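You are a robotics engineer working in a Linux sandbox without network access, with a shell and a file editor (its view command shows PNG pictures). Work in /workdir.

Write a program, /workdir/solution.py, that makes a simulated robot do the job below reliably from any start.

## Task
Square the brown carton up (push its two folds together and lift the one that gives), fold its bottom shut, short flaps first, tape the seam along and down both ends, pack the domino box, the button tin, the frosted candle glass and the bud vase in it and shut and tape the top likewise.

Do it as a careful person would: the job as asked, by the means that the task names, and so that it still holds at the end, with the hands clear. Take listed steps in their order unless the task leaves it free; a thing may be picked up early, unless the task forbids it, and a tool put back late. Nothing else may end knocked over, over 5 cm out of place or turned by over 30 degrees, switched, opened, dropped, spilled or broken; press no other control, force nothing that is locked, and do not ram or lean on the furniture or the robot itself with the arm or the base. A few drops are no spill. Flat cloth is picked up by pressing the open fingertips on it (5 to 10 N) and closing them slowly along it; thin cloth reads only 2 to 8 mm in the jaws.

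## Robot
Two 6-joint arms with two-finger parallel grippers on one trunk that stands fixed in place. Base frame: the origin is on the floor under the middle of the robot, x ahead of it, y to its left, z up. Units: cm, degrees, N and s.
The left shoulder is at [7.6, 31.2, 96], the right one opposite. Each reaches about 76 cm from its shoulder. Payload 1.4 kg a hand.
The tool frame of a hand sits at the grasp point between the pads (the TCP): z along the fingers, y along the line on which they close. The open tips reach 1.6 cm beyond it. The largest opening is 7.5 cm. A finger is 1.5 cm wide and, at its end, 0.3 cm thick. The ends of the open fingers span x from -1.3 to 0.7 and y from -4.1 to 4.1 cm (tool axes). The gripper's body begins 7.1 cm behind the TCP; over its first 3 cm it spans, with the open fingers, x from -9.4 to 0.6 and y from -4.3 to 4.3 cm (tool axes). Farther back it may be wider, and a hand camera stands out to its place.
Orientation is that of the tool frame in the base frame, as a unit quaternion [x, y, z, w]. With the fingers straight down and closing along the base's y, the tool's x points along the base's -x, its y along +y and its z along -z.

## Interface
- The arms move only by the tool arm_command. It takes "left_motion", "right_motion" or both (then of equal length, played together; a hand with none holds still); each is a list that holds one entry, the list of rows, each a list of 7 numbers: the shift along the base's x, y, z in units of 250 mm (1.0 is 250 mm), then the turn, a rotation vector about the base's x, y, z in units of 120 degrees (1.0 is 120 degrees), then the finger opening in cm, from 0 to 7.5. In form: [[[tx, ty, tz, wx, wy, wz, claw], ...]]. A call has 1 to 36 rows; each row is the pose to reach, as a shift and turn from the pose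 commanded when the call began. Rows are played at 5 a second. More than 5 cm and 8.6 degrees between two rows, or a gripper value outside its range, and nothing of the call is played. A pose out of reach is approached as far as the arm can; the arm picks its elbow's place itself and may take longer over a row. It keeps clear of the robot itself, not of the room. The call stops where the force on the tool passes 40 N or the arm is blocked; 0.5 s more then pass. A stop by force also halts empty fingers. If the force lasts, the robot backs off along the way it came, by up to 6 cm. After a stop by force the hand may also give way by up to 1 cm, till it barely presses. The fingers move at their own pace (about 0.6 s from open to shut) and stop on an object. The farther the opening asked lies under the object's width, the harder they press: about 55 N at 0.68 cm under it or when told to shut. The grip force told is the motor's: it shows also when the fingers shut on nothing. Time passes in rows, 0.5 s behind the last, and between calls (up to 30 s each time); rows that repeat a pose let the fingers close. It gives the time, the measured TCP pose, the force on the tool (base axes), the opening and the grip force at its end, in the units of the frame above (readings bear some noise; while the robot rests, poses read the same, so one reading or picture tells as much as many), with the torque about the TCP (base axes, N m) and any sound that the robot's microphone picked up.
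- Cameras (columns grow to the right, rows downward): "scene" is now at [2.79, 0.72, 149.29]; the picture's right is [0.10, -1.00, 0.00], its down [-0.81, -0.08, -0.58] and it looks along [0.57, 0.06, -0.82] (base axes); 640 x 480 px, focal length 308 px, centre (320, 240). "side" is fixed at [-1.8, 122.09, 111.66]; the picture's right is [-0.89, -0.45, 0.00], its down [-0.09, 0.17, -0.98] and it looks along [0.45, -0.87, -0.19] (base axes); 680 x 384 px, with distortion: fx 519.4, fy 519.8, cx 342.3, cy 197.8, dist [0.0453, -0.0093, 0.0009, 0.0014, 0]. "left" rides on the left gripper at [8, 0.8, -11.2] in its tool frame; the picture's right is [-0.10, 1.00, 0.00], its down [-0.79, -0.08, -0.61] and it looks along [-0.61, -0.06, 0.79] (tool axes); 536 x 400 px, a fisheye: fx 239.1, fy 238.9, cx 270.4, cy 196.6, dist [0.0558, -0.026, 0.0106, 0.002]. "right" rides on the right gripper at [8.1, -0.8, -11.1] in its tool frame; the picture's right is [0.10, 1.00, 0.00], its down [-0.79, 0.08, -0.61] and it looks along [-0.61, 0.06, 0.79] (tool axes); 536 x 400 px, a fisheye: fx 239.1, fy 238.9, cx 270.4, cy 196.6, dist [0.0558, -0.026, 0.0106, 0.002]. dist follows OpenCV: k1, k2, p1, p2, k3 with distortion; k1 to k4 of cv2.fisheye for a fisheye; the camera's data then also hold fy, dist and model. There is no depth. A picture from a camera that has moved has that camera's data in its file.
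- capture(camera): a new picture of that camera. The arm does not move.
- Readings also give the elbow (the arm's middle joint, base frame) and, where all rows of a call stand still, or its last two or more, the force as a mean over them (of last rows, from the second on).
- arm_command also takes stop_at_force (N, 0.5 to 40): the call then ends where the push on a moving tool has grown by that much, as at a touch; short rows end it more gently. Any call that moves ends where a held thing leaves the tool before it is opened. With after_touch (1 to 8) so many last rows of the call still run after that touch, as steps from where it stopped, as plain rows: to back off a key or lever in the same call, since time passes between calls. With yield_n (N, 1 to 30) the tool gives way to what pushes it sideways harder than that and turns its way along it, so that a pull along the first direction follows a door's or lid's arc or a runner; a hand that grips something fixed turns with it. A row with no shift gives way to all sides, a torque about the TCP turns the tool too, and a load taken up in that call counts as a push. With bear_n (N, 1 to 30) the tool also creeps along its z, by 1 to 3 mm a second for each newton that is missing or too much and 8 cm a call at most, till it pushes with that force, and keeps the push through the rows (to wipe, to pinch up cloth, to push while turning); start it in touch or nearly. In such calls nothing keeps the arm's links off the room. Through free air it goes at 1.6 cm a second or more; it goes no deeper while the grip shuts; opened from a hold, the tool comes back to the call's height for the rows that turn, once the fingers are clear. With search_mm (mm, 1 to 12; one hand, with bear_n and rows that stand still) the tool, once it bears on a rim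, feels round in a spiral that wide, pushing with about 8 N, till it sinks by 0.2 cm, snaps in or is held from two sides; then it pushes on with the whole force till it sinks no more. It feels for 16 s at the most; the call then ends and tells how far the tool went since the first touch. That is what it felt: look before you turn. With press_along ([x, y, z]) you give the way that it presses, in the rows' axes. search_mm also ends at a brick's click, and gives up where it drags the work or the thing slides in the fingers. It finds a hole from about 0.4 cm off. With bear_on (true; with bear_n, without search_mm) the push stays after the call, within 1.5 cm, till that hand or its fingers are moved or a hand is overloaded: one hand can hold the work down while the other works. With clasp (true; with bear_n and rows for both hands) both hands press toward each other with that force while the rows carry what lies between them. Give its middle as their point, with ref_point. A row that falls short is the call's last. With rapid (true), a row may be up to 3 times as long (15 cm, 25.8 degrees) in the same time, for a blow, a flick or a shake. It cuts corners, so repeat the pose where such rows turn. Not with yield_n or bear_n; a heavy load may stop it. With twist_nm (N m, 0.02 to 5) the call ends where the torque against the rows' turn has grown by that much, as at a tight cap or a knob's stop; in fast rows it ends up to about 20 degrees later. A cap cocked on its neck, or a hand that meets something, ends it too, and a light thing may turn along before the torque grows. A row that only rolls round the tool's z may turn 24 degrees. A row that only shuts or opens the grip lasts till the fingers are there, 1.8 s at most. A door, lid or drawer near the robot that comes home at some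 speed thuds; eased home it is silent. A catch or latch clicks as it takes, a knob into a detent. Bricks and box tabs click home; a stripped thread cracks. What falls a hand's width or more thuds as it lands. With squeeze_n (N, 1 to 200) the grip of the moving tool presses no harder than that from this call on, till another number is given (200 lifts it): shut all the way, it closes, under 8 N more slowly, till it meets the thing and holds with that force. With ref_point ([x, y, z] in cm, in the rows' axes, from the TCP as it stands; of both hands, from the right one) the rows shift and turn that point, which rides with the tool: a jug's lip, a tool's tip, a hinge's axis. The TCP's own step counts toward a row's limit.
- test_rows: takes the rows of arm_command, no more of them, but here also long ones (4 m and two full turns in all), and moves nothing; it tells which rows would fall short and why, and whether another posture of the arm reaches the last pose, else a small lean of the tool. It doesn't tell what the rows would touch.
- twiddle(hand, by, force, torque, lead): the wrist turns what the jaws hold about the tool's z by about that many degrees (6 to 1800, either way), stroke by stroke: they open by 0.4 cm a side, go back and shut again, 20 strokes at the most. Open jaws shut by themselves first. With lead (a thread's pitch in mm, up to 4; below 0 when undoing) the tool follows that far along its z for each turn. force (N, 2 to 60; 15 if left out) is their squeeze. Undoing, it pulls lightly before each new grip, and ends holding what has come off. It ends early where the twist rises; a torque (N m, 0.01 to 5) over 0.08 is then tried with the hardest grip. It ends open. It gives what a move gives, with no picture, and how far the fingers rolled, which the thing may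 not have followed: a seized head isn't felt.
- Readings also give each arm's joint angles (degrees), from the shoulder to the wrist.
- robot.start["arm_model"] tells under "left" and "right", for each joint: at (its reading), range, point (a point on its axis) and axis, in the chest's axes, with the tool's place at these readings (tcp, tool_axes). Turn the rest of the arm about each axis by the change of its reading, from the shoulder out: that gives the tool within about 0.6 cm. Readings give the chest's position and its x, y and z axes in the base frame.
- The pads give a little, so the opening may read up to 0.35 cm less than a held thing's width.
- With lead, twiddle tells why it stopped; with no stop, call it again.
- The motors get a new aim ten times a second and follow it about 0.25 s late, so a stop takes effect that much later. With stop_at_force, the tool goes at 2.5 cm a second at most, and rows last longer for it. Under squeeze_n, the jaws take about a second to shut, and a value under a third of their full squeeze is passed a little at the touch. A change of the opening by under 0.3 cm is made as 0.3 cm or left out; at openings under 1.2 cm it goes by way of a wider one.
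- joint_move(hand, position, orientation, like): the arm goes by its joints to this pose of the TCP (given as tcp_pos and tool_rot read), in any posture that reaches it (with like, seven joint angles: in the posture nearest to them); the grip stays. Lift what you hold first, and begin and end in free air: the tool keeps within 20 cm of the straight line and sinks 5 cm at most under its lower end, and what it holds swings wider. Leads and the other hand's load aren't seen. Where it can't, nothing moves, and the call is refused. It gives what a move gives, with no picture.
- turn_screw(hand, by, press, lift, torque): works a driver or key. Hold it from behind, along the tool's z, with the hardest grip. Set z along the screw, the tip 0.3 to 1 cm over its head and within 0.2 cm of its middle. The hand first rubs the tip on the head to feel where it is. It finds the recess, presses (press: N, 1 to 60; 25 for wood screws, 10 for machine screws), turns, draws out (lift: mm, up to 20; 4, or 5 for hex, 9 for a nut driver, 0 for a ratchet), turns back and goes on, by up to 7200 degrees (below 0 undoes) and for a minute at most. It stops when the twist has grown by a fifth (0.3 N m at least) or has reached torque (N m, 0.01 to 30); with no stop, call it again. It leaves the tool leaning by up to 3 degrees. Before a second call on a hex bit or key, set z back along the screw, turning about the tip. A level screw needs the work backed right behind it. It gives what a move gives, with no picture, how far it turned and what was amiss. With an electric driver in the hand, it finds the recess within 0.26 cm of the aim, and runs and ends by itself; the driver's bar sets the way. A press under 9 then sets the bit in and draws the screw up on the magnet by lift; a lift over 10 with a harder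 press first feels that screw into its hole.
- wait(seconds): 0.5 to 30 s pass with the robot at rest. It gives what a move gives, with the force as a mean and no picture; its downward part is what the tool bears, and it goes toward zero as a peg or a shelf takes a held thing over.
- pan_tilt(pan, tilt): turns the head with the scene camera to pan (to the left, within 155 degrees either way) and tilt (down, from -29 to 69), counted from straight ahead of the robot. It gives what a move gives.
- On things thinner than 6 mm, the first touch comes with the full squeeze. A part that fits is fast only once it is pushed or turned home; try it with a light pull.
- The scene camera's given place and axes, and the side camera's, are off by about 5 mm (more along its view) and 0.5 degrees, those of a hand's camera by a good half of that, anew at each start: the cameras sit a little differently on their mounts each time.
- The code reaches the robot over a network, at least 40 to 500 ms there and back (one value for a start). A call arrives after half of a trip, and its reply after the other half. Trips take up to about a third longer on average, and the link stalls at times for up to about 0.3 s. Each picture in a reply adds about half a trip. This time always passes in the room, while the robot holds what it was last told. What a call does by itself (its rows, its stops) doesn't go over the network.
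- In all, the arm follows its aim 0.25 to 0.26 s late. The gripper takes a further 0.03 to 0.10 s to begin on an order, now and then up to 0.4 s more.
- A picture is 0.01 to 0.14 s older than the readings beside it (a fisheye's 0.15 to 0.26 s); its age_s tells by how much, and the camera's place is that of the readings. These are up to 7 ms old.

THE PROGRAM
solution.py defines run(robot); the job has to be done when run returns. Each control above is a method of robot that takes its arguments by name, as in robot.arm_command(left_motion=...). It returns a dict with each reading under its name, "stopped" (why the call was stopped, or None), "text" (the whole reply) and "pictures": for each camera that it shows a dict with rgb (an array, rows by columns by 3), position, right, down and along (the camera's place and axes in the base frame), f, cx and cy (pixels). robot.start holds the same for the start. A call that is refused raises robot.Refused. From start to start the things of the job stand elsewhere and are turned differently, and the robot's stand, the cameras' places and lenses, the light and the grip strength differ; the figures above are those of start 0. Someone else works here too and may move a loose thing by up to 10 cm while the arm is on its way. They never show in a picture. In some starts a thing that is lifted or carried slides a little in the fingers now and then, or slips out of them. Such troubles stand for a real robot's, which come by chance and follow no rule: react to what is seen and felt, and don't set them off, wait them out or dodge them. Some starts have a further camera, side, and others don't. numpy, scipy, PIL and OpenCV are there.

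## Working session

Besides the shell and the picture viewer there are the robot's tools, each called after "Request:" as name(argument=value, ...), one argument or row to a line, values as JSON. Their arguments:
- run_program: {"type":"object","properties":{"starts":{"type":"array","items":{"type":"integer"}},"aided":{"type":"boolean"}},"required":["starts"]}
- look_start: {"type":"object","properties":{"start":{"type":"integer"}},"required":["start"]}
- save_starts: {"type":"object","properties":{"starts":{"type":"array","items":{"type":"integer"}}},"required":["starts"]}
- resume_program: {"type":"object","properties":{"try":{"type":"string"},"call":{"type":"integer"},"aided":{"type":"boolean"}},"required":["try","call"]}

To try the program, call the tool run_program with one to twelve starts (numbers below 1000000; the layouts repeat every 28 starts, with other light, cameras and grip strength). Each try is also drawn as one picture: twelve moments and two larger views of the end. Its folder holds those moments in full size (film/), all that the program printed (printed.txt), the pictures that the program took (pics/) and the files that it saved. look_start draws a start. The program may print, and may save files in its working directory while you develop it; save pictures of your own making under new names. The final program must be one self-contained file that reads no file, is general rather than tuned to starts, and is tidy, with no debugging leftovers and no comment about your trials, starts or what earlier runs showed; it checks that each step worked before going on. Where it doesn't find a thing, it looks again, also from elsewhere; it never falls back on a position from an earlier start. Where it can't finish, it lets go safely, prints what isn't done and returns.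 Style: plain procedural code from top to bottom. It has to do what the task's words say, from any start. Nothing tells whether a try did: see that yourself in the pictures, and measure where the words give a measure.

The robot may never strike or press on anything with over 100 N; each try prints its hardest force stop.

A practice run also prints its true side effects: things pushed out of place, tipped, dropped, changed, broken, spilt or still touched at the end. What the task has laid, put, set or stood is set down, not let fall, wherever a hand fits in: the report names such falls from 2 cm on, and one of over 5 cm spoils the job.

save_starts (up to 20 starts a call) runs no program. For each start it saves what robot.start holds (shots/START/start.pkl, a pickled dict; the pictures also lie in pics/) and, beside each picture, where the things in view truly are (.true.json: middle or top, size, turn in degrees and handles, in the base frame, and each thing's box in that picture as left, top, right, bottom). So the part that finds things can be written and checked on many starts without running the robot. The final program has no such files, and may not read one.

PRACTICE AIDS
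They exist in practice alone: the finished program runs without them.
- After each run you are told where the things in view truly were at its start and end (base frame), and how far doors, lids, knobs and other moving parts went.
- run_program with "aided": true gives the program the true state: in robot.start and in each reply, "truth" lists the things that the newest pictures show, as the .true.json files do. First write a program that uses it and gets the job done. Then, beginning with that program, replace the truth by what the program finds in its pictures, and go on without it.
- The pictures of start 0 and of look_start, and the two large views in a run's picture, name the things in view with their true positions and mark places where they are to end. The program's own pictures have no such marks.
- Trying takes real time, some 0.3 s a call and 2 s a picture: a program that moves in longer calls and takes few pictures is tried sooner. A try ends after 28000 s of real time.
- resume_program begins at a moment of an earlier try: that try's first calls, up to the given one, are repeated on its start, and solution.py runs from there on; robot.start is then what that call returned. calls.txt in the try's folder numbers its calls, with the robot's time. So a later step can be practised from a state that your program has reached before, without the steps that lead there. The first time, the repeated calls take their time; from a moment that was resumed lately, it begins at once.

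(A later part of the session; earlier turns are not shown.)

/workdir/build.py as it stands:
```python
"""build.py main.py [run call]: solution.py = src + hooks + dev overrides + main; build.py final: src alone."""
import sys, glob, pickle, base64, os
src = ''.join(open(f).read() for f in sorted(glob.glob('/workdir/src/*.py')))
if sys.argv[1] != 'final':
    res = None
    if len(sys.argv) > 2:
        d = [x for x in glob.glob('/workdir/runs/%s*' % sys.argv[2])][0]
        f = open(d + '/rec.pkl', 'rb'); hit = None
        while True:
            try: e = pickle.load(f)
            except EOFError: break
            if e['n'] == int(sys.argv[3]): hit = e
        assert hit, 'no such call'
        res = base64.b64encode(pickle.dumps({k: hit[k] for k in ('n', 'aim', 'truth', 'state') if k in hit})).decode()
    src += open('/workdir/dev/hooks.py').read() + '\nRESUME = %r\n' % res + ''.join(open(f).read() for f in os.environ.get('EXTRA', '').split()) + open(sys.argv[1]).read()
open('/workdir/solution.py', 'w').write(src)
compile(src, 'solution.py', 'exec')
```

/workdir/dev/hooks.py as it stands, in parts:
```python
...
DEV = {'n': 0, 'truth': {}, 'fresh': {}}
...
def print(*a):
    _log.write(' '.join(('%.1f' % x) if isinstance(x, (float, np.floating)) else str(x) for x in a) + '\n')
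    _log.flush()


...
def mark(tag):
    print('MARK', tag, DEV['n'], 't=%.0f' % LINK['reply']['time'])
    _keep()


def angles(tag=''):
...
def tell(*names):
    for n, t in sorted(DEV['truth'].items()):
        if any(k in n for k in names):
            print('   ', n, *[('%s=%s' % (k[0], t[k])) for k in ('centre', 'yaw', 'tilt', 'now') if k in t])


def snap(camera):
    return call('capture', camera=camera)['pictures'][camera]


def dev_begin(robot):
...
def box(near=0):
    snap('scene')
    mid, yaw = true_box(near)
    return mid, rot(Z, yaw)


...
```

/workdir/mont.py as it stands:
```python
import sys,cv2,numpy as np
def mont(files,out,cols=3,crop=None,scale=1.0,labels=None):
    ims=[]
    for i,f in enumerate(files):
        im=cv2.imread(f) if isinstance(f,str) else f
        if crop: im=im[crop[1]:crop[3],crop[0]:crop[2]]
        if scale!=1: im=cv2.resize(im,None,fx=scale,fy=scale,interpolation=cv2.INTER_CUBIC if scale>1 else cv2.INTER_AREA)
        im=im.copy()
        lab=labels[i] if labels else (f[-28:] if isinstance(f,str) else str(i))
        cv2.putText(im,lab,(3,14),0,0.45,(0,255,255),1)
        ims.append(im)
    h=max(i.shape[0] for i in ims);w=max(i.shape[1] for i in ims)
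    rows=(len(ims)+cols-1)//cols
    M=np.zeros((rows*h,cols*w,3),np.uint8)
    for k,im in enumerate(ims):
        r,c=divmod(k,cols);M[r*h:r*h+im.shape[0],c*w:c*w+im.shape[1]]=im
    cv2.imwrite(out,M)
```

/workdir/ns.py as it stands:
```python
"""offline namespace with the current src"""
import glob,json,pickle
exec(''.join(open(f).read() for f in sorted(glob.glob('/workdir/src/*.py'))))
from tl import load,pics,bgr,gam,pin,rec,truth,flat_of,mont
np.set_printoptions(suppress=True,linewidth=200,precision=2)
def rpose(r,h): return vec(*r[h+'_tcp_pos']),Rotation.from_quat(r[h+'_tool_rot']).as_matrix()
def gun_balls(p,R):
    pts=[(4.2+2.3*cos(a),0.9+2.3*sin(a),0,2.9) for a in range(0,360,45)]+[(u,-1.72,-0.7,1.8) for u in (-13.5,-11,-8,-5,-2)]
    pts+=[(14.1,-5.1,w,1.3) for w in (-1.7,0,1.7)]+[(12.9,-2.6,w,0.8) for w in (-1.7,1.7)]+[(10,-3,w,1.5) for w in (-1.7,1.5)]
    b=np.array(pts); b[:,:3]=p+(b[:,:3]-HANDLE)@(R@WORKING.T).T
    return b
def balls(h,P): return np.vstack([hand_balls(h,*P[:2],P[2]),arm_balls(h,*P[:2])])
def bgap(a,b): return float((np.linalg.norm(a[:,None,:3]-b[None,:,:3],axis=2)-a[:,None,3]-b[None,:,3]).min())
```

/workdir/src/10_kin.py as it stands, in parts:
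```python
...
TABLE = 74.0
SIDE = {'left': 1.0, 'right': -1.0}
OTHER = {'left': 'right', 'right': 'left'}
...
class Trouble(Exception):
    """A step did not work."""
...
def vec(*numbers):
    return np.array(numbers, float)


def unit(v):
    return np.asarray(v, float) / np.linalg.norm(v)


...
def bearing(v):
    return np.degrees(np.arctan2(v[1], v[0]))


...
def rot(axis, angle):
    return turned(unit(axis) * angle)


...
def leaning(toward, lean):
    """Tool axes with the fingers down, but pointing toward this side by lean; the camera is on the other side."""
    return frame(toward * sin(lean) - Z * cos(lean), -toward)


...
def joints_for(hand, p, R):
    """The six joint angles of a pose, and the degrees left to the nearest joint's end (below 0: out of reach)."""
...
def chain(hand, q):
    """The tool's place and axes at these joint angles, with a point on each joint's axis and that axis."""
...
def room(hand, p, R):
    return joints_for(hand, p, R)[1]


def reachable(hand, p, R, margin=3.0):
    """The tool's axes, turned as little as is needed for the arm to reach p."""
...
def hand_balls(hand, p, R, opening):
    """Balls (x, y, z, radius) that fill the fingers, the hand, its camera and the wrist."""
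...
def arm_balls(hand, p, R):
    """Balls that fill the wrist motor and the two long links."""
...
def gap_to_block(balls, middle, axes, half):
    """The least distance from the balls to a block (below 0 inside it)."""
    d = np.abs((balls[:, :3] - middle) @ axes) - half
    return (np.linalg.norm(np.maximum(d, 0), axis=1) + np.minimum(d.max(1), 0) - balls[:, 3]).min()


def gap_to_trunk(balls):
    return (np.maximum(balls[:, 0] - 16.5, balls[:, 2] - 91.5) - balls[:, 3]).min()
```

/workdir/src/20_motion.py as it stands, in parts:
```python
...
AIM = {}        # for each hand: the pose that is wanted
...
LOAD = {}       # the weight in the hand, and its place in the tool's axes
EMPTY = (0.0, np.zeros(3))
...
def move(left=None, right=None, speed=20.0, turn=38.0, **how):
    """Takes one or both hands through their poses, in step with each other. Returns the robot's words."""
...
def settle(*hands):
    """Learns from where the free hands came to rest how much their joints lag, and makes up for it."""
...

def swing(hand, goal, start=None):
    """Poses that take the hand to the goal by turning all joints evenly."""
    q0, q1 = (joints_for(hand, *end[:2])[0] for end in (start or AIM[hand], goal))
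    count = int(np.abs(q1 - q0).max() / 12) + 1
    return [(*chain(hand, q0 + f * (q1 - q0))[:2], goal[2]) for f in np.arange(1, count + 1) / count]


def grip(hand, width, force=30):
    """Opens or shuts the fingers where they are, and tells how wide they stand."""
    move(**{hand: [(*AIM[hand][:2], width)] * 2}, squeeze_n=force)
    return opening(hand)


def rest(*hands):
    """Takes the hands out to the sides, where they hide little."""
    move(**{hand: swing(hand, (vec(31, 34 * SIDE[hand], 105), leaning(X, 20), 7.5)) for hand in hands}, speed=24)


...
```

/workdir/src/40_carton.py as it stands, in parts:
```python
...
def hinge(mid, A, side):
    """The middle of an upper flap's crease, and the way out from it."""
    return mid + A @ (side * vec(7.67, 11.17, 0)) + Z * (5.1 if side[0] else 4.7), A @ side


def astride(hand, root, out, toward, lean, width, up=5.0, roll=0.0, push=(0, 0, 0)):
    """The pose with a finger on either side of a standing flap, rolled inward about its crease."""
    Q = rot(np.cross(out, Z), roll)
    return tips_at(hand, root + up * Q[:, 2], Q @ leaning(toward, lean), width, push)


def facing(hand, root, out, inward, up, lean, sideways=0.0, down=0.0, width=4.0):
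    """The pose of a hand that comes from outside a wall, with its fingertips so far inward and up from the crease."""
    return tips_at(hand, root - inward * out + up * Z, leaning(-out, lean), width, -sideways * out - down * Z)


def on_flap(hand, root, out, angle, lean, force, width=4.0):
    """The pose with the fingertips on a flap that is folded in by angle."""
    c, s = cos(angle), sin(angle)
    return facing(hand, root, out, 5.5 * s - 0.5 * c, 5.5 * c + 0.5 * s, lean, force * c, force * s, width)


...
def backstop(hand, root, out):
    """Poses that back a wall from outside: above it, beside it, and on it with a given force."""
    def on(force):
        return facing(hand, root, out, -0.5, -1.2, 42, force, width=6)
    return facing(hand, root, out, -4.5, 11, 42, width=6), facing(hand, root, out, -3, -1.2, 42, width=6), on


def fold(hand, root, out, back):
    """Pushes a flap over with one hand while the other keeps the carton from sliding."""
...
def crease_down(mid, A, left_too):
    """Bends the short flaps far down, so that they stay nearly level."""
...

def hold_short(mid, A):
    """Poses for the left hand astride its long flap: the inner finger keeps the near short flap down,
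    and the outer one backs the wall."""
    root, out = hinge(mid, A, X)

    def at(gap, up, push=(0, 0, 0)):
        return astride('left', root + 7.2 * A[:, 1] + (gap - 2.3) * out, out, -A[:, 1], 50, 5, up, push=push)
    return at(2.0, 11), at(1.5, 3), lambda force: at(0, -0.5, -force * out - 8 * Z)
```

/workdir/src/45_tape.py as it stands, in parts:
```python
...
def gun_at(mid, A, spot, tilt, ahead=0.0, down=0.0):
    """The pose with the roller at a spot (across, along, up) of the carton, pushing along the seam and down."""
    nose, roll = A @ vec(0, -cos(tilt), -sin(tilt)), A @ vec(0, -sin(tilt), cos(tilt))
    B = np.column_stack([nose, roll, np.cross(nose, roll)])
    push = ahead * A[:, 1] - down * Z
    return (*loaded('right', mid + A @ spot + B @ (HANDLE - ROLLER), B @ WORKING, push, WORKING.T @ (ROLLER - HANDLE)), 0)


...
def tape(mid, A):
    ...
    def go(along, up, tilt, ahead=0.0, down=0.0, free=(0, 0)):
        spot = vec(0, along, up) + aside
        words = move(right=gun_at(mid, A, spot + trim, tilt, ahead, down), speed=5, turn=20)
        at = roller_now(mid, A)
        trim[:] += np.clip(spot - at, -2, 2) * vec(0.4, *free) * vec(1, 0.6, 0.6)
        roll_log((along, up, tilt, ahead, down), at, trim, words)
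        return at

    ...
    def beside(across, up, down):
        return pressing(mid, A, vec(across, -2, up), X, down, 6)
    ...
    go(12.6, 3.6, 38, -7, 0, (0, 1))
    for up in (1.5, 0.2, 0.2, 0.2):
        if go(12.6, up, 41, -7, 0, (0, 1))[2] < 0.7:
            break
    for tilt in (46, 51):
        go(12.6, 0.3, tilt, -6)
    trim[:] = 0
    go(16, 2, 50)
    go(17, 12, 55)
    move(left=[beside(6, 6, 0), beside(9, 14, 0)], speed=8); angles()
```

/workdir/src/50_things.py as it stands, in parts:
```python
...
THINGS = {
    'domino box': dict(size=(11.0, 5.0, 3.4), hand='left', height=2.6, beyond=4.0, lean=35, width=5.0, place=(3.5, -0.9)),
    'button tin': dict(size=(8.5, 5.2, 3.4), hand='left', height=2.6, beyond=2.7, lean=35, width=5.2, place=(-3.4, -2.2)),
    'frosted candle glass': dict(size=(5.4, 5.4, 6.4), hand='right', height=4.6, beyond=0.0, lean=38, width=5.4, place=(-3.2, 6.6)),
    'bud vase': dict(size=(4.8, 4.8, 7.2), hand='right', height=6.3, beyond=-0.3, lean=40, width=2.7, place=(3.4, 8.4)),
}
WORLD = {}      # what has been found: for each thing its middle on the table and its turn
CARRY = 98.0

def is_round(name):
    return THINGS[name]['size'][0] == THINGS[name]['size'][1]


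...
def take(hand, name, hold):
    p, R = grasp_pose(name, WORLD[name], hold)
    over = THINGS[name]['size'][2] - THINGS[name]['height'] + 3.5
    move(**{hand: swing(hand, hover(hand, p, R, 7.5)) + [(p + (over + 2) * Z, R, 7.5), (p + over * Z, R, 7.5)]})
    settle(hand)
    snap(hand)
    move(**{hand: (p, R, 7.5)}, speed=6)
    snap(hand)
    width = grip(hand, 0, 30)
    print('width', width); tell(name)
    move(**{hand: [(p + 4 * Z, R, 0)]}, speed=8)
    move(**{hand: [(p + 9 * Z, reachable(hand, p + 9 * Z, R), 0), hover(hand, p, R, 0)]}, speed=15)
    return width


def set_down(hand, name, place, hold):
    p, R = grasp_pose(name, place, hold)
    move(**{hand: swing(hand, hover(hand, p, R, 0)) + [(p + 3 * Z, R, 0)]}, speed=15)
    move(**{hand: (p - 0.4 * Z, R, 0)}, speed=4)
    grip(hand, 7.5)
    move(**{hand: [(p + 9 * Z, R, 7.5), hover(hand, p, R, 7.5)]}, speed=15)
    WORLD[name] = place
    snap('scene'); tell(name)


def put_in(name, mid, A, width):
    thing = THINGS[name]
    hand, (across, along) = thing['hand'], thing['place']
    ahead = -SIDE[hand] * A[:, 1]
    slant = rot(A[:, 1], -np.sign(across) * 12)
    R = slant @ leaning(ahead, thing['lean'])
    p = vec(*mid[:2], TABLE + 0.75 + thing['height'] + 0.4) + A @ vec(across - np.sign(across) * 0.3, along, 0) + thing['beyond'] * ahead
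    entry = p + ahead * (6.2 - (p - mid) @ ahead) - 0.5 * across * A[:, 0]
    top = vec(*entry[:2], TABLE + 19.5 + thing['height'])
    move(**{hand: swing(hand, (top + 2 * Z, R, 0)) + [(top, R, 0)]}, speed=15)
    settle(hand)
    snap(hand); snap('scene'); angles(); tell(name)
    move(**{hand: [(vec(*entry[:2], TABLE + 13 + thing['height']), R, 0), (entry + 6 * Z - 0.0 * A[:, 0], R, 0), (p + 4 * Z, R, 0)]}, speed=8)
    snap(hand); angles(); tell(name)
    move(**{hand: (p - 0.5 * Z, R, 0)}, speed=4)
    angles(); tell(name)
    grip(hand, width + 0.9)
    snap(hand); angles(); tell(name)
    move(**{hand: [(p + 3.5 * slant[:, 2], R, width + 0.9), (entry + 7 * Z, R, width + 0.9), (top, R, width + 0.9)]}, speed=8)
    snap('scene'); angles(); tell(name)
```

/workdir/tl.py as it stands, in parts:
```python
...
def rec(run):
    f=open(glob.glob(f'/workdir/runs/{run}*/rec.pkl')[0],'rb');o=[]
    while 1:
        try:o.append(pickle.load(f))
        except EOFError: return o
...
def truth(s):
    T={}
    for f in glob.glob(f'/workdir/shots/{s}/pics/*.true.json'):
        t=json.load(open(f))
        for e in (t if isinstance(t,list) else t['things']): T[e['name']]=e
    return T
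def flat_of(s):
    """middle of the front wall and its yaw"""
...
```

View /workdir/v/a.png

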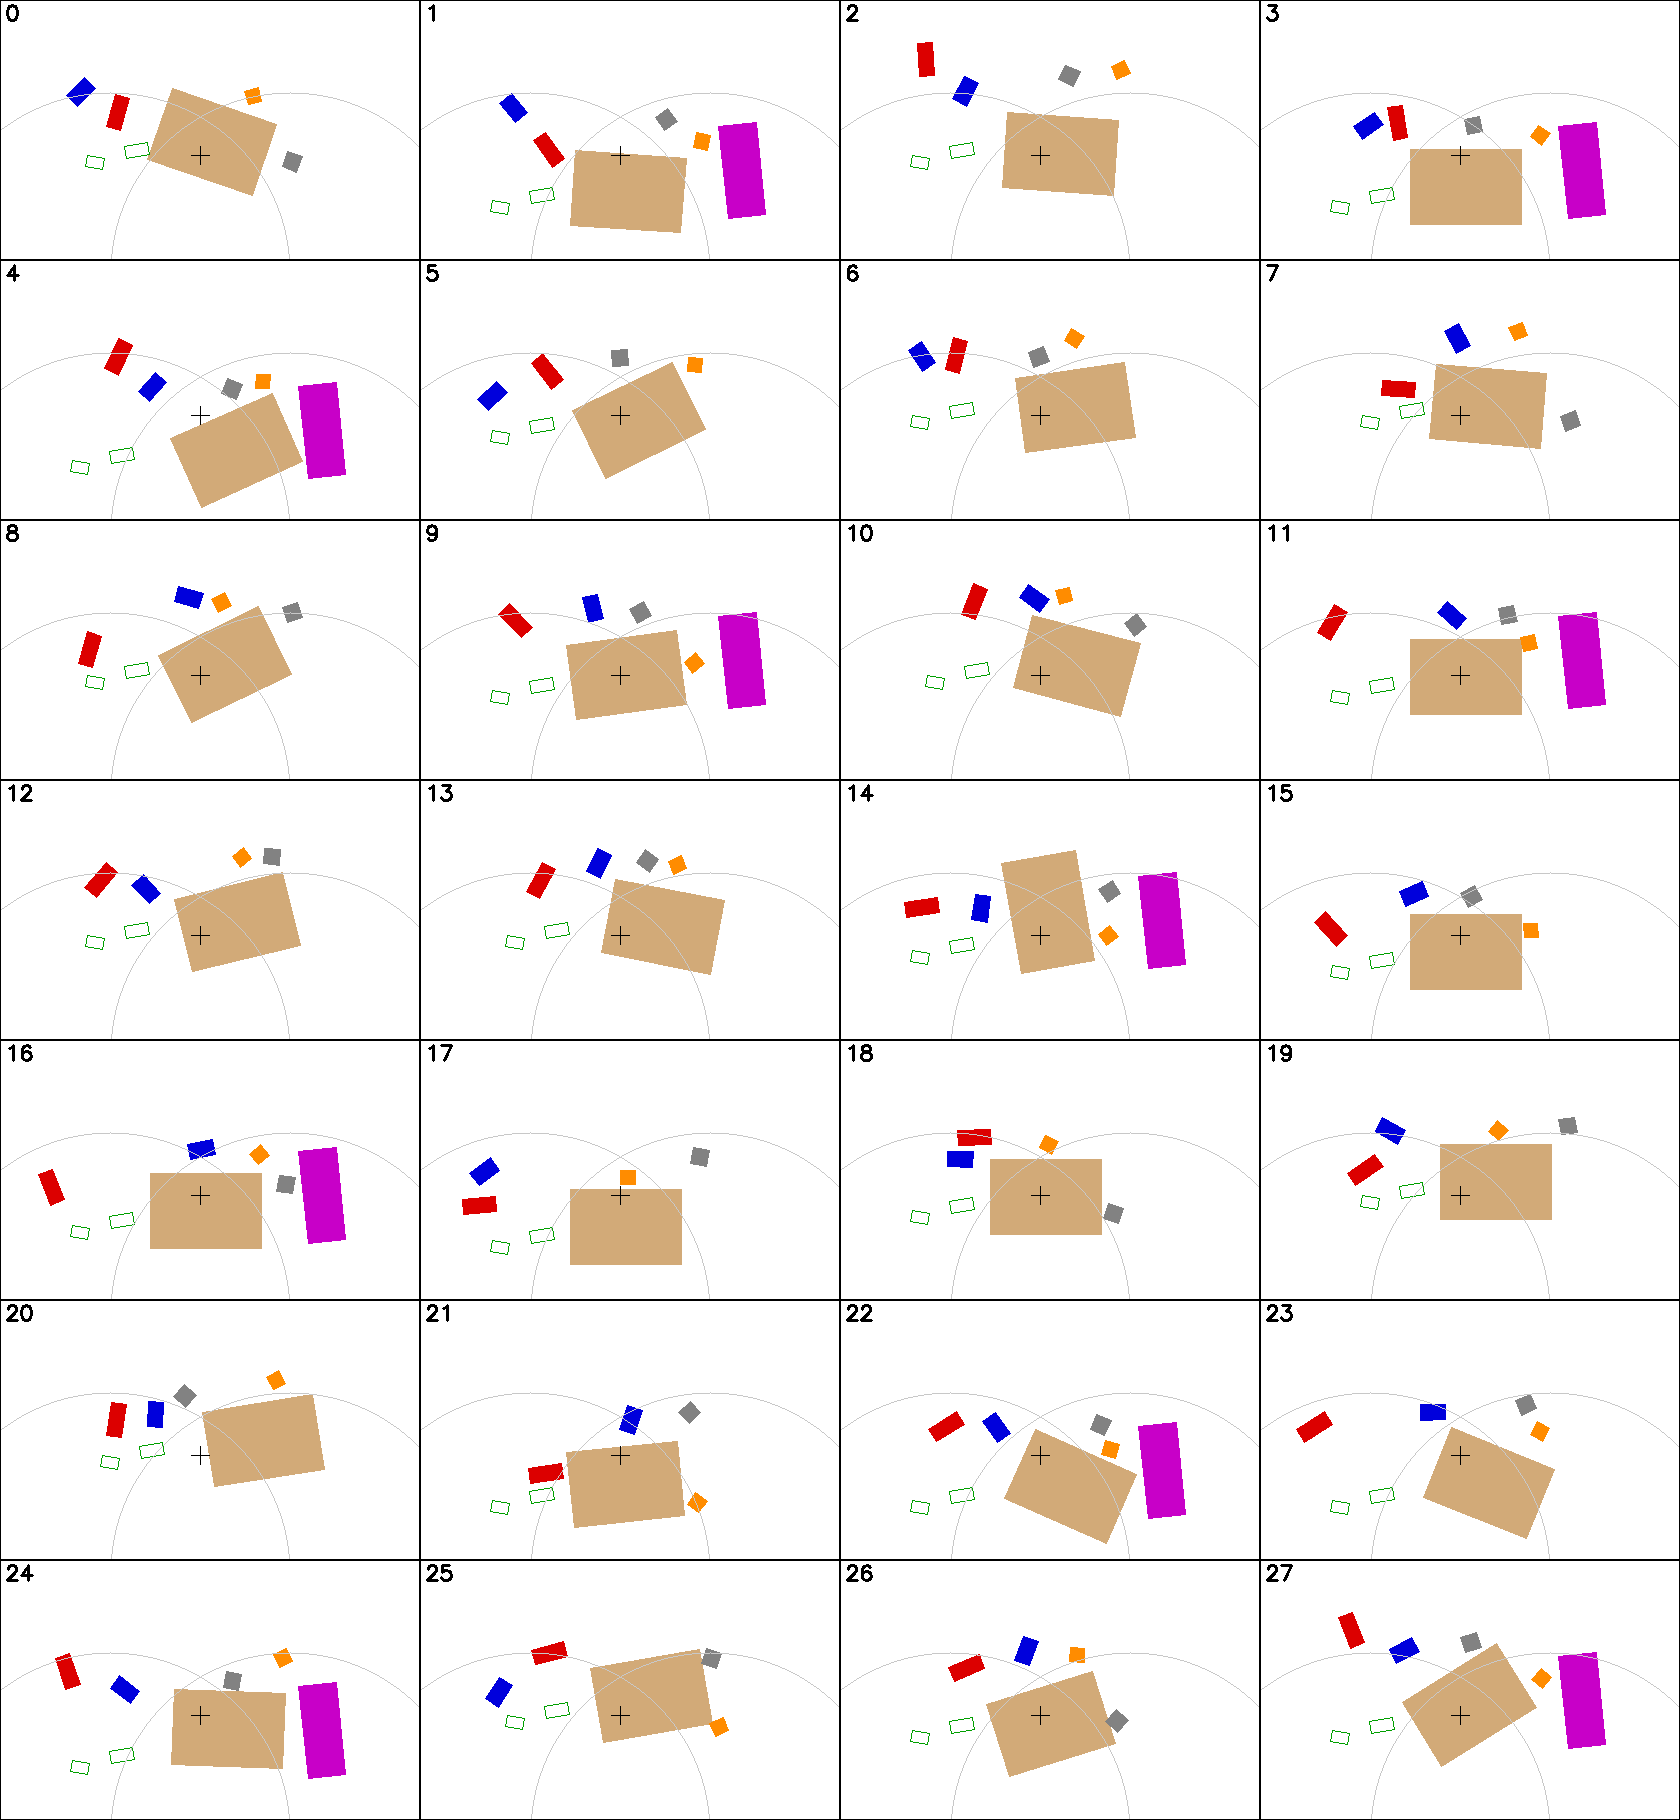

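```bash
cd /workdir; cat > /tmp/a.py <<'E'
from tl import *
for s in range(28):
    T=truth(s); c,y=flat_of(s); m=c+rot(Z,y)@vec(7.5,0,0)
    f=lambda n:('%3.0f,%3.0f'%tuple(T[n]['centre'][:2])+(' /%3.0f'%(T[n]['yaw']%180) if n[0] in 'd' or 'tin' in n else '')) if n in T else '?'
    print('%2d'%s,'sh',f('tall shaker'),'| flat %3.0f,%3.0f /%4.0f'%(m[0],m[1],y+90),'| dom',f('domino box'),'| tin',f('button tin'),'| gl',f('frosted candle glass'),'| va',f('bud vase'))
T=truth(4);print(T.keys());print([ (k,v) for k,v in T.items() if 'carton' not in k and 'gun' in k or 'leaf' in k or 'shak' in k])
E
./py /tmp/a.py | cut -c1-900
```

```text
 0 sh  46, 21 | flat  49, -4 / -19 | dom  59, 27 /164 | tin  66, 40 /136 | gl  43,-31 | va  65,-18
 1 sh  32, 26 | flat  33, -3 /  -4 | dom  47, 24 / 36 | tin  61, 36 / 41 | gl  57,-15 | va  50,-27
 2 sh  46, 26 | flat  45, -7 /  -4 | dom  77, 38 /  3 | tin  66, 25 /152 | gl  71,-10 | va  73,-27
 3 sh  32, 26 | flat  34, -2 /   0 | dom  56, 21 /  9 | tin  55, 30 /125 | gl  55, -4 | va  52,-27
 4 sh  32, 26 | flat  33,-12 /  24 | dom  64, 27 /155 | tin  54, 16 /138 | gl  54,-11 | va  56,-21
 5 sh  42, 26 | flat  43, -6 /  26 | dom  60, 24 / 39 | tin  51, 42 /135 | gl  64,  0 | va  62,-25
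 6 sh  46, 26 | flat  47,-12 /   8 | dom  65, 28 /166 | tin  64, 39 / 34 | gl  64,  0 | va  70,-11
 7 sh  46, 16 | flat  48, -9 /  -5 | dom  54, 20 / 87 | tin  70,  1 / 29 | gl  43,-37 | va  73,-19
 8 sh  46, 21 | flat  48, -8 /  26 | dom  53, 37 /164 | tin  71,  4 / 74 | gl  66,-31 | va  69, -7
 9 sh  42, 26 | flat  45, -2 /   8 | dom  63, 35 / 44 | tin  67,  9 / 12 | gl  66, -7 | va  49,-25
10 sh  46, 21 | flat  48,-12 / -15 | dom  69, 22 /158 | tin  70,  2 / 53 | gl  62,-32 | va  71, -8
11 sh  42, 26 | flat  44, -2 /   0 | dom  62, 43 /149 | tin  65,  3 / 48 | gl  65,-16 | va  56,-23
12 sh  46, 21 | flat  49,-13 /  14 | dom  63, 33 /140 | tin  60, 18 / 43 | gl  71,-24 | va  71,-14
13 sh  46, 21 | flat  48,-14 / -11 | dom  63, 26 /152 | tin  69,  7 /154 | gl  70, -9 | va  68,-19
14 sh  42, 26 | flat  53, -3 / 100 | dom  54, 39 / 99 | tin  54, 20 /172 | gl  60,-23 | va  45,-23
15 sh  36, 26 | flat  40, -2 /   0 | dom  47, 43 / 43 | tin  59, 15 /113 | gl  58, -4 | va  46,-24
16 sh  36, 26 | flat  40, -2 /   0 | dom  48, 49 / 21 | tin  60, -0 /101 | gl  48,-29 | va  58,-20
17 sh  32, 26 | flat  34, -2 /   0 | dom  42, 47 / 94 | tin  53, 45 /127 | gl  58,-27 | va  51, -3
18 sh  42, 26 | flat  44, -2 /   0 | dom  64, 22 / 92 | tin  57, 27 / 89 | gl  39,-24 | va  62, -3
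19 sh  46, 16 | flat  50,-12 /   0 | dom  53, 32 /125 | tin  66, 23 / 60 | gl  68,-36 | va  66,-13
20 sh  46, 16 | flat  50,-21 /   9 | dom  57, 28 /172 | tin  58, 15 /178 | gl  65,  5 | va  70,-25
21 sh  32, 26 | flat  35, -2 /   6 | dom  39, 25 / 98 | tin  57, -4 /161 | gl  59,-23 | va  29,-26
22 sh  32, 26 | flat  34,-10 / -24 | dom  54, 31 /122 | tin  54, 15 / 36 | gl  55,-20 | va  47,-24
23 sh  32, 26 | flat  36,-10 / -22 | dom  54, 48 /122 | tin  59,  9 / 91 | gl  62,-22 | va  53,-27
24 sh  32, 26 | flat  40, -9 /  -2 | dom  59, 44 / 19 | tin  53, 25 / 53 | gl  56,-11 | va  64,-28
25 sh  46, 21 | flat  51,-11 /  10 | dom  66, 24 /105 | tin  53, 40 /147 | gl  64,-30 | va  41,-33
26 sh  42, 26 | flat  42, -4 /  17 | dom  61, 24 /113 | tin  66,  4 /160 | gl  43,-26 | va  65,-12
27 sh  42, 26 | flat  48, -3 /  32 | dom  73, 36 / 21 | tin  66, 19 /119 | gl  69, -4 | va  57,-27
dict_keys(['brown carton', 'domino box', 'brown carton inside', 'button tin', 'frosted candle glass', 'bud vase', 'short shaker', 'tall shaker', 'red tape gun', 'brown carton back bottom flap', 'brown carton back wall', 'brown carton right top flap', 'brown carton back top flap', 'brown carton front bottom flap'])
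[('short shaker', {'name': 'short shaker', 'centre': [27.5, 40.0, 76.7], 'size': [6.0, 3.9, 5.5], 'yaw': -101.0, 'tilt': 0, 'foot_top_z': [74.0, 79.5], 'box': [211, 99, 260, 139]}), ('tall shaker', {'name': 'tall shaker', 'centre': [31.5, 26.0, 78.7], 'size': [7.6, 3.9, 9.5], 'yaw': -81.0, 'tilt': 0, 'foot_top_z': [74.0, 83.5], 'box': [109, 132, 180, 189]}), ('red tape gun', {'name': 'red tape gun', 'centre': [39.9, -40.8, 76.9], 'size': [30.7, 12.5, 5.8], 'yaw': 6.0, 'tilt': 0, 'foot_top_z': [74.0, 79.8], 'handles': [[30.7, -43.5, 76.9]], 'box': [-16, 191, 15, 256]})]
```

```bash
cd /workdir; python - <<'E'
s=open('src/20_motion.py').read()
a=s.index('def swing('); b=s.index('def grip(')
s=s[:a]+'''def swing(hand, goal):
    """Poses that take the hand to the goal by turning all joints evenly, without sagging on the way."""
    start = AIM[hand]
    q0, q1 = (joints_for(hand, *end[:2])[0] for end in (start, goal))
    count = int(np.abs(q1 - q0).max() / 12) + 1
    way = []
    for f in np.arange(1, count + 1) / count:
        p, R = chain(hand, q0 + f * (q1 - q0))[:2]
        way.append((vec(*p[:2], max(p[2], start[0][2] + f * (goal[0][2] - start[0][2]))), R, goal[2]))
    return way


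'''+s[b:]
open('src/20_motion.py','w').write(s)
s=open('src/45_tape.py').read()
s=s.replace('''    go(17, 12, 55)
    move(left=[beside(6, 6, 0), beside(9, 14, 0)], speed=8); angles()
''','''    move(right=[gun_at(mid, A, vec(0, 17, 13), 55), gun_at(mid, A, vec(-22, 12, 16), 55)], speed=12)
    move(left=[beside(6, 6, 0), beside(9, 14, 0)], speed=8); angles()
''')
open('src/45_tape.py','w').write(s)
s=open('src/50_things.py').read()
s=s.replace("CARRY = 98.0","CARRY = 101.0")
s=s.replace('''    print('width', width); tell(name)
''','''    print('width', width); tell(name)
    LOAD[hand] = (THINGS[name]['weight'], R.T @ (vec(*WORLD[name][0][:2], p[2]) - p))
''')
s=s.replace('''    move(**{hand: (p - 0.4 * Z, R, 0)}, speed=4)
    grip(hand, 7.5)''','''    LOAD[hand] = EMPTY
    move(**{hand: (p - 0.2 * Z, R, 0)}, speed=4)
    grip(hand, 7.5)''')
s=s.replace('''    move(**{hand: (p - 0.5 * Z, R, 0)}, speed=4)
''','''    LOAD[hand] = EMPTY
    move(**{hand: (p - 0.5 * Z, R, 0)}, speed=4)
''')
s=s.replace("hand='left', height=2.6, beyond=4.0","weight=1.5, hand='left', height=2.6, beyond=4.0").replace("hand='left', height=2.6, beyond=2.7","weight=1.0, hand='left', height=2.6, beyond=2.7").replace("hand='right', height=4.6","weight=1.0, hand='right', height=4.6").replace("hand='right', height=6.3","weight=1.0, hand='right', height=6.3")
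open('src/50_things.py','w').write(s)
s=open('src/40_carton.py').read()
a=s.index('def hold_short(')
s=s[:a]+'''def catch_short(mid, A):
    """Keeps the left flap down with one hand, and rolls the far flap in over it with the other."""
    short, (root, out) = ('left', *hinge(mid, A, Y)), hinge(mid, A, X)
    flap = ('right', root - 5 * A[:, 1], out, A[:, 1], 48)
    move(left=swing('left', facing(*short, 1, 10, 45)), right=swing('right', astride(*flap, 7, 11)))
    move(left=[on_flap(*short, *step) for step in ((45, 48, 0), (75, 46, 1), (92, 45, 2.5))], right=astride(*flap, 7, 4.5), speed=7); angles()
    grip('right', 0, 200); angles()
    for roll in (15, 30, 45, 60, 68):
        move(right=astride(*flap, 0, 4.5, roll, push=-3 * Z - 2 * out), speed=6, turn=25); angles()
    move(right=[astride(*flap, 0, 4.5, 36), astride(*flap, 3, 4.5, 34), astride(*flap, 3, 12, 25)], speed=8); angles()
    move(left=[on_flap(*short, 60, 45, 0), facing(*short, -3, 11, 45)], speed=10); angles()
'''
open('src/40_carton.py','w').write(s)
E
cat >> dev/hooks.py <<'E'


def look():
    snap('scene')
    for n in THINGS:
        if n in DEV['truth']:
            t = DEV['truth'][n]
            WORLD[n] = (vec(*t['centre']), 0 if is_round(n) else t['yaw'])
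E
cat > dev/main.py <<'E'
def run(robot):
    dev_begin(robot)
    look()
    hold = (180, 0, 50, -3.5)
    take('left', 'domino box', hold)
    set_down('left', 'domino box', (vec(58, 42), 195), hold)
    for name, way, to in (('frosted candle glass', 17, (vec(60, -20), -5)), ('bud vase', 3, (vec(61, -29), 0))):
        hold = (way, 0, 52, 0)
        take('right', name, hold)
        set_down('right', name, to, hold)
    rest('left', 'right')
    look(); mark('staged')
    for name, way in (('domino box', 180), ('button tin', 180), ('bud vase', 0), ('frosted candle glass', 12)):
        t = THINGS[name]
        w = take(t['hand'], name, (way, 0, t['lean'], t['beyond']))
        put_in(name, *box(), w)
        if name == 'button tin': rest('left')
        mark(name)
    rest('right')
    mid, A = box()
    fold('right', *hinge(mid, A, -Y), backstop('left', *hinge(mid, A, Y)))
    mid, A = box()
    fold('left', *hinge(mid, A, Y), backstop('right', *hinge(mid, A, -Y)))
    crease_down(*box(), False)
    mark('short')
    catch_short(*box())
    box(); mark('caught')
E
python build.py dev/main.py 092 187
```

```text
(no output)
```

Request:
resume_program(
  try="092_start30",
  call=187,
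  aided=true,
)

```text
start 30: the program crashed; ended at 364 s after 12 calls; force stops 0; side effects: spice short4 is still touched; sold dominoes is still touched; picture: runs/093_start30/film.png
truly, at the start (base frame, cm): brown carton middle [45.9, 0.6, 74.2], turned -94.0 degrees; domino box middle [76.9, 38.0, 75.7], turned -177.0 degrees; brown carton inside top [41.4, 0.9, 81.8], turned -94.0 degrees; button tin middle [66.2, 24.9, 75.7], turned 152.0 degrees; frosted candle glass middle [71.4, -9.8, 77.2], turned 155.0 degrees; bud vase middle [73.3, -26.9, 77.6], turned -66.0 degrees; brown carton back bottom flap middle [35.9, -13.7, 75.1], turned to 0.0 degrees (shut 90.0, open 0.0); brown carton front bottom flap middle [37.0, 1.2, 74.2], turned to 0.0 degrees (shut 90.0, open 0.0); brown carton left bottom flap middle [37.6, 4.7, 74.8], turned to 0.0 degrees (shut 90.0, open 0.0); short shaker middle [42.5, 40.0, 76.7], turned -101.0 degrees; brown carton back wall middle [44.7, -14.4, 75.1], turned to 178.0 degrees (shut 90.0, open 0.0); brown carton left wall middle [46.1, 4.1, 74.8], turned to 2.0 degrees (shut 90.0, open 0.0); tall shaker middle [46.5, 26.0, 78.7], turned -81.0 degrees; brown carton back top flap middle [53.6, -15.0, 75.1], turned to 0.0 degrees (shut 90.0, open 0.0); brown carton front top flap middle [54.7, -0.1, 74.2], turned to 0.0 degrees (shut 90.0, open 0.0); brown carton left top flap middle [54.6, 3.4, 74.8], turned to 0.0 degrees (shut 90.0, open 0.0)
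truly, at the end (base frame, cm): brown carton middle [34.9, -4.1, 79.2], turned 91.0 degrees; domino box middle [57.6, 41.6, 77.7], turned -165.0 degrees; button tin middle [66.2, 24.9, 75.7], turned 152.0 degrees; frosted candle glass middle [71.4, -9.8, 77.2], turned 155.0 degrees; bud vase middle [73.3, -26.9, 77.6], turned -66.0 degrees; short shaker middle [42.5, 40.0, 76.8], turned -101.0 degrees; tall shaker middle [46.5, 26.0, 78.7], turned -81.0 degrees; brown carton left top flap middle [42.7, -15.2, 87.7], turned to -0.7 degrees (shut 90.0, open 0.0); brown carton left wall middle [42.7, -15.2, 79.2], turned to 89.5 degrees (shut 90.0, open 0.0); brown carton front top flap middle [35.0, -4.1, 88.1], turned to 0.8 degrees (shut 90.0, open 0.0); brown carton right wall middle [42.5, 7.2, 79.2], turned to 89.5 degrees (shut 90.0, open 0.0); brown carton right top flap middle [42.5, 7.1, 87.7], turned to 1.3 degrees (shut 90.0, open 0.0); red tape gun middle [52.4, -44.1, 76.9], turned 50.0 degrees; brown carton back top flap middle [50.2, -3.9, 88.1], turned to 0.5 degrees (shut 90.0, open 0.0); brown carton right bottom flap middle [42.5, 3.4, 74.6], turned to 89.9 degrees (shut 90.0, open 0.0); brown carton left bottom flap middle [42.6, -11.4, 74.6], turned to 89.9 degrees (shut 90.0, open 0.0)
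truly, parts that move: brown carton back bottom flap turns from 90 (shut) to 0 (open) degrees: 0 at the start, 0 to 90.3 on the way, 90.2 at the end; brown carton front bottom flap turns from 90 (shut) to 0 (open) degrees: 0 at the start, 0 to 90.3 on the way, 90.2 at the end; brown carton left bottom flap turns from 90 (shut) to 0 (open) degrees: 0 at the start, 0 to 90 on the way, 89.9 at the end; brown carton back wall turns from 90 (shut) to 0 (open) degrees: 178 at the start, 90.4 to 178 on the way, 90.5 at the end; brown carton left wall turns from 90 (shut) to 0 (open) degrees: 2 at the start, 2 to 89.6 on the way, 89.5 at the end; brown carton back top flap turns from 90 (shut) to 0 (open) degrees: 0 at the start, -0.6 to 0.5 on the way, 0.5 at the end; brown carton front top flap turns from 90 (shut) to 0 (open) degrees: 0 at the start, 0 to 3 on the way, 0.8 at the end; brown carton left top flap turns from 90 (shut) to 0 (open) degrees: 0 at the start, -5.6 to 1.2 on the way, -0.7 at the end
Traceback (most recent call last):
  File "solution.py", line 923, in run
    set_down('left', 'domino box', (vec(58, 42), 195), hold)
    ~~~~~~~~^^^^^^^^^^^^^^^^^^^^^^^^^^^^^^^^^^^^^^^^^^^^^^^^
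  File "solution.py", line 734, in set_down
    move(**{hand: (p - 0.2 * Z, R, 0)}, speed=4)
    ~~~~^^^^^^^^^^^^^^^^^^^^^^^^^^^^^^^^^^^^^^^^
  File "solution.py", line 816, in move
    return _move(*a, **kw)
  File "solution.py", line 264, in move
    raise Trouble('an arm was stopped on its way')
<run_path>.Trouble: an arm was stopped on its way
```

```bash
cd /workdir; ./lg 093 . 175 | sed -E 's/ bot [-0-9 ]* top/ top/' | grep -E "wall|c=|MARK|reach|width|heard" | cut -c1-120
```

```text
width 4.9
 domino box c=[76.9, 38.0, 75.7] y=-177.0 t=0
```

```bash
cd /workdir; ./lg 093 . 300 | tail -8; ./lg 084 . 150 | head -14
```

```text
#193 t=353 | L [73.7 37.8 77.2] e[0.2 0 0.7] F[1 0 -1] g7.45 
#195 t=355 | L [73.7 37.8 77.1] e[0.3 0 0.5] F[0 0 0] g4.90 
width 4.9
 domino box c=[76.9, 38.0, 75.7] y=-177.0 t=0
#196 t=356 | L [73.3 37.7 79.7] e[-0.1 -0.1 -0.9] F[-2 0 2] g4.90 
#197 t=358 | L [66.7 36.9 100.9] e[0.2 -0.1 -0.1] F[-1 0 0] g4.90 
#198 t=362 | L [54.1 40.8 79 ] e[-0.5 -0.3 -0.6] F[1 0 0] g4.90 
#199 t=364 | L [54.6 41 79 ] e[0 -0.1 2.6] F[21 5 -21] g4.90 stopped in row 4 (left hand): the arm was blocked (hand on something outside); the command 
#199 t=348 | R [27.6 -45.1 99.9] e[-0.4 -0.1 -0.1] F[0 0 1] g7.48 
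#201 t=353 | L [73.2 37.6 80.8] e[-0.2 -0.2 -0.1] F[1 0 -1] g7.45 
#202 t=354 | L [73.7 37.8 81.2] e[0.3 -0.1 0.4] F[-1 0 0] g7.45 
#203 t=354 | L [73.5 37.7 81 ] e[0.1 -0.1 0.1] F[0 0 0] g7.45 
#205 t=356 | L [73.4 37.7 76.8] e[0 -0.1 0.2] F[1 0 -1] g7.45 
#207 t=358 | L [73.5 37.8 76.6] e[0.1 0 0 ] F[-1 0 0] g4.90 
width 4.9
 domino box c=[76.9, 37.8, 75.7] y=-176.0 t=0
#208 t=359 | L [72.3 37.6 77.5] e[-1.1 -0.3 -3.1] F[-3 0 5] g4.90 
#209 t=361 | L [68.2 37 96.7] e[-0.2 -0.2 -1.3] F[-1 0 2] g4.90 
#210 t=364 | L [53.1 40.8 77.8] e[-1.5 -0.3 -1.8] F[0 0 3] g4.90 
#211 t=366 | L [54.4 41.1 76.4] e[-0.2 0 0.2] F[3 1 -3] g4.90 
#212 t=368 | L [54.5 41.1 76.4] e[-0.2 0 0.2] F[3 1 -3] g7.48 
#213 t=370 | L [55.2 41.3 98.2] e[0.6 0.2 0.2] F[-2 -1 1] g7.48 
```

```bash
cd /workdir; cat > src/50_things.py <<'E'


# ---------------------------------------------------------------- the things to pack

# For each: the hand that packs it; its grip for that (height, way beyond its middle, lean); its place in the carton.
THINGS = {
    'domino box': dict(hand='left', height=2.6, beyond=4.0, lean=35, width=5.0, weight=1.8, place=(3.5, -0.9)),
    'button tin': dict(hand='left', height=2.6, beyond=2.7, lean=35, width=5.2, weight=1.0, place=(-3.4, -2.2)),
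    'bud vase': dict(hand='right', height=6.3, beyond=-0.3, lean=40, width=2.7, weight=1.0, place=(3.4, 8.2)),
    'frosted candle glass': dict(hand='right', height=4.6, beyond=0.0, lean=38, width=5.4, weight=1.0, place=(-3.2, 6.6)),
}
CARRY = 101.0


def is_round(name):
    return SIZE[name][0] == SIZE[name][1]


def grasp_pose(name, place, hold):
    """The hand's pose for a hold (way round, skew, lean, way beyond the middle) of a thing at a place."""
    (middle, turn), (way, skew, lean, beyond) = place, hold
    along = rot(Z, turn + way) @ X
    return vec(*middle[:2], TABLE + THINGS[name]['height']) + beyond * along, leaning(rot(Z, skew) @ along, lean)


def ease(hand, name, place, hold):
    """How much room, in cm, a hold leaves to the joints' ends and to everything around."""
    p, R = grasp_pose(name, place, hold)
    joints = min(room(hand, p, R), room(hand, p + 5 * Z, R) + 4) / 4
    if joints < 0.5:
        return joints - 5
    balls = np.vstack([hand_balls(hand, p, R, 7.5), arm_balls(hand, p, R)])
    gaps = [gap_to_block(balls, *block_of(other)) for other in WORLD if other != name]
    return min(2.5, joints, *gaps, (balls[:, 2] - balls[:, 3]).min() - TABLE + 1, gap_to_trunk(balls))


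def packing_holds(name):
    thing = THINGS[name]
    turns = itertools.product(range(-90, 91, 10), [0]) if is_round(name) else itertools.product((0, 180), (0, -12, 12))
    return [(way, skew, thing['lean'], thing['beyond']) for way, skew in turns]


def any_holds(name):
    if is_round(name):
        return list(itertools.product(range(-90, 91, 15), [0], (20, 35, 45, 52, 60), [0]))
    end = SIZE[name][0] / 2 - 2
    return list(itertools.product((0, 180), (0, -12, 12, -22, 22), (0, 15, 30, 42, 52), (0, -end, end)))


def best_holds(hand, name, place, holds):
    """The holds that will do, with their worth, the best first."""
    rated = [(ease(hand, name, place, hold), hold) for hold in holds]
    return sorted(((gap - abs(hold[1]) / 15 - abs(hold[2] - 35) / 100 - abs(hold[3]) / 20, hold)
                   for gap, hold in rated if gap > 0.8), reverse=True)


def free_spots(name, zones):
    """Spots on the table that are clear of the zones and of all else, with their distance from the nearest."""
    blocks = zones + [block_of(other) for other in WORLD if other != name]
    spots = []
    for x, y in itertools.product(np.arange(28, 70, 3.0), np.arange(-56, 57, 3.0)):
        ball = vec(x, y, TABLE + 0.5, SIZE[name][0] / 2)[None]
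        gap = min(*(gap_to_block(ball, *block) for block in blocks), inside_table(ball[0]) - ball[0, 3] - 2)
        if gap > 1.5 and min(np.hypot(x - 6, y - 30), np.hypot(x - 6, y + 30)) < 62:
            spots.append((min(gap, 5), vec(x, y)))
    return spots


def plan_shift(name, zones):
    """A hand, a hold and a new place for a thing; if may be, one where it can be taken for packing."""
    packer = THINGS[name]['hand']
    spots = free_spots(name, zones)
    for hand in (packer, OTHER[packer]):
        plans = []
        holds = best_holds(hand, name, WORLD[name], any_holds(name))
        for (worth, hold), (gap, spot) in itertools.product(holds[:1] + holds[1:9:3], spots):
            outward = bearing(spot - vec(6, 30 * SIDE[packer]))
            for swivel in (0, -25, 25):
                place = (spot, outward + swivel - hold[0])
                there = ease(hand, name, place, (hold[0], 0, *hold[2:]))
                if there > 1:
                    later = ease(packer, name, place, (hold[0], 0, THINGS[name]['lean'], THINGS[name]['beyond']))
                    far = np.linalg.norm(spot - WORLD[name][0][:2])
                    plans.append((worth + there + np.clip(later, -8, 2) + gap / 3 - far / 40 - abs(swivel) / 100, hold, place))
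        if plans:
            return (hand, *max(plans, key=lambda plan: plan[0])[1:])
    return None


def hover(hand, p, R, width):
    """A pose at carrying height over p, drawn in toward the shoulder as far as the arm's reach asks."""
    p = vec(*p[:2], CARRY)
    inward = unit(vec(6, 30 * SIDE[hand], CARRY) - p)
    for _ in range(20):
        if joints_for(hand, p, R)[0][2] > 40:
            break
        p = p + inward
    return p, reachable(hand, p, R), width


def take(hand, name, hold):
    p, R = grasp_pose(name, WORLD[name], hold)
    over = SIZE[name][2] - THINGS[name]['height'] + 3.5
    move(**{hand: swing(hand, hover(hand, p, R, 7.5)) + [(p + (over + 2) * Z, R, 7.5), (p + over * Z, R, 7.5)]})
    settle(hand)
    snap(hand)
    move(**{hand: (p, R, 7.5)}, speed=6)
    snap(hand)
    width = grip(hand, 0, 30)
    print('width', width); tell(name)
    LOAD[hand] = (THINGS[name]['weight'], R.T @ (vec(*WORLD[name][0][:2], p[2]) - p))
    move(**{hand: [(p + 4 * Z, R, 0)]}, speed=8)
    move(**{hand: [(p + 9 * Z, reachable(hand, p + 9 * Z, R), 0), hover(hand, p, R, 0)]}, speed=15)
    return width


def set_down(hand, name, place, hold):
    p, R = grasp_pose(name, place, (hold[0], 0, *hold[2:]))
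    move(**{hand: swing(hand, hover(hand, p, R, 0)) + [(p + 9 * Z, reachable(hand, p + 9 * Z, R), 0), (p + 3 * Z, R, 0)]}, speed=15)
    LOAD[hand] = EMPTY
    move(**{hand: (p - 0.2 * Z, R, 0)}, speed=4)
    grip(hand, 7.5)
    move(**{hand: [(p + 9 * Z, reachable(hand, p + 9 * Z, R), 7.5), hover(hand, p, R, 7.5)]}, speed=15)
    WORLD[name] = (place[0], 0 if is_round(name) else place[1])
    snap('scene'); tell(name)


def shift(name, zones):
    """Puts a thing where it is out of the zones and handy."""
    plan = plan_shift(name, zones)
    print('plan', name, plan)
    if not plan:
        raise Trouble('no way to take hold of the ' + name)
    hand, hold, place = plan
    take(hand, name, hold)
    set_down(hand, name, place, hold)
    rest(hand)


def put_in(name, mid, A, width):
    thing = THINGS[name]
    hand, (across, along) = thing['hand'], thing['place']
    ahead = -SIDE[hand] * A[:, 1]
    slant = rot(A[:, 1], -np.sign(across) * 12)
    R = slant @ leaning(ahead, thing['lean'])
    p = vec(*mid[:2], TABLE + 0.75 + thing['height'] + 0.4) + A @ vec(across - np.sign(across) * 0.3, along, 0) + thing['beyond'] * ahead
    entry = p + ahead * (6.2 - (p - mid) @ ahead) - 0.5 * across * A[:, 0]
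    top = vec(*entry[:2], TABLE + 19.5 + thing['height'])
    move(**{hand: swing(hand, (top + 2 * Z, R, 0)) + [(top, R, 0)]}, speed=15)
    settle(hand)
    snap(hand); snap('scene'); angles(); tell(name)
    move(**{hand: [(vec(*entry[:2], TABLE + 13 + thing['height']), R, 0), (entry + 6 * Z, R, 0), (p + 4 * Z, R, 0)]}, speed=8)
    angles(); tell(name)
    LOAD[hand] = EMPTY
    move(**{hand: (p - 0.5 * Z, R, 0)}, speed=4)
    angles(); tell(name)
    grip(hand, width + 0.9)
    snap(hand); angles(); tell(name)
    move(**{hand: [(p + 3.5 * slant[:, 2], R, width + 0.9), (entry + 7 * Z, R, width + 0.9), (top, R, width + 0.9)]}, speed=8)
    del WORLD[name]
    snap('scene'); angles(); tell(name)


def pack(name):
    hand = THINGS[name]['hand']
    for _ in range(4):
        holds = best_holds(hand, name, WORLD[name], packing_holds(name))
        if holds:
            print('pack hold', holds[0])
            mid, A = box()
            put_in(name, mid, A, take(hand, name, holds[0][1]))
            rest(hand)
            return
        shift(name, [])
        look()
    raise Trouble('no way to take hold of the ' + name)
E
cat > src/30_world.py <<'E'


# ---------------------------------------------------------------- what stands on the table

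SIZE = {
    'domino box': (11.0, 5.0, 3.4), 'button tin': (8.5, 5.2, 3.4), 'frosted candle glass': (5.4, 5.4, 6.4),
    'bud vase': (4.8, 4.8, 7.2), 'tape gun': (30.7, 12.5, 5.8), 'tall shaker': (7.6, 3.9, 9.5),
    'short shaker': (6.0, 3.9, 5.5), 'leaflet': (14.0, 42.0, 26.0), 'flat carton': (25.2, 37.4, 1.0),
    'carton': (15.7, 22.7, 17.8),
}
WORLD = {}      # for each thing that has been found: its middle and its turn
EDGES = {}      # the table's near, right and left edge


def block_of(name):
    (middle, turn), size = WORLD[name], vec(*SIZE[name])
    return vec(*middle[:2], TABLE + size[2] / 2), rot(Z, turn), size / 2


def inside_table(p):
    return min(p[0] - EDGES['near'], p[1] - EDGES['right'], EDGES['left'] - p[1])
E
python - <<'E'
s=open('/workdir/dev/hooks.py').read()
a=s.index('def look():')
s=s[:a]+'''def look():
    snap('scene')
    T = DEV['truth']
    for n in list(THINGS) + ['tall shaker', 'short shaker', 'red tape gun']:
        if n in T and (n not in THINGS or 'carton' not in WORLD or n in WORLD):
            WORLD[n.replace('red ', '')] = (vec(*T[n]['centre']), 0 if n in THINGS and is_round(n) else T[n]['yaw'])
    d, e = WORLD['tall shaker'][0][:2] - (31.5, 26)
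    EDGES.update(near=18 + d, right=-62 + e, left=58 + e)
    WORLD['leaflet'] = (vec(63 + d + 8, -2 + e), 0)
'''
s=s.replace("'LOAD')","'LOAD', 'EDGES')")
open('/workdir/dev/hooks.py','w').write(s)
E
cat > dev/main.py <<'E'
def run(robot):
    dev_begin(robot)
    look()
    mid, A = box()
    WORLD['carton'] = (mid, bearing(A[:, 0]))
    for name in THINGS:
        pack(name)
        mark(name)
    mid, A = box()
    fold('right', *hinge(mid, A, -Y), backstop('left', *hinge(mid, A, Y)))
    mid, A = box()
    fold('left', *hinge(mid, A, Y), backstop('right', *hinge(mid, A, -Y)))
    crease_down(*box(), False)
    mark('short')
    catch_short(*box())
    box(); mark('caught')
E
cat > /tmp/a.py <<'E'
from ns import *
import time
e=[e for e in rec('092') if e['n']==187][-1]; T=e['truth']
for n in list(THINGS)+['tall shaker','short shaker','red tape gun']: WORLD[n.replace('red ','')]=(vec(*T[n]['centre']),0 if n in THINGS and is_round(n) else T[n]['yaw'])
EDGES.update(near=33,right=-62,left=58); WORLD['leaflet']=(vec(86,-2),0); WORLD['carton']=(vec(42.6,-4),0)
for n in THINGS:
    t=time.time(); print(n,best_holds(THINGS[n]['hand'],n,WORLD[n],packing_holds(n))[:1],plan_shift(n,[]),round(time.time()-t,1))
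E
./py /tmp/a.py
```

```text
domino box [] None 0.1
button tin [] None 0.1
bud vase [] None 0.1
frosted candle glass [] None 0.1
```

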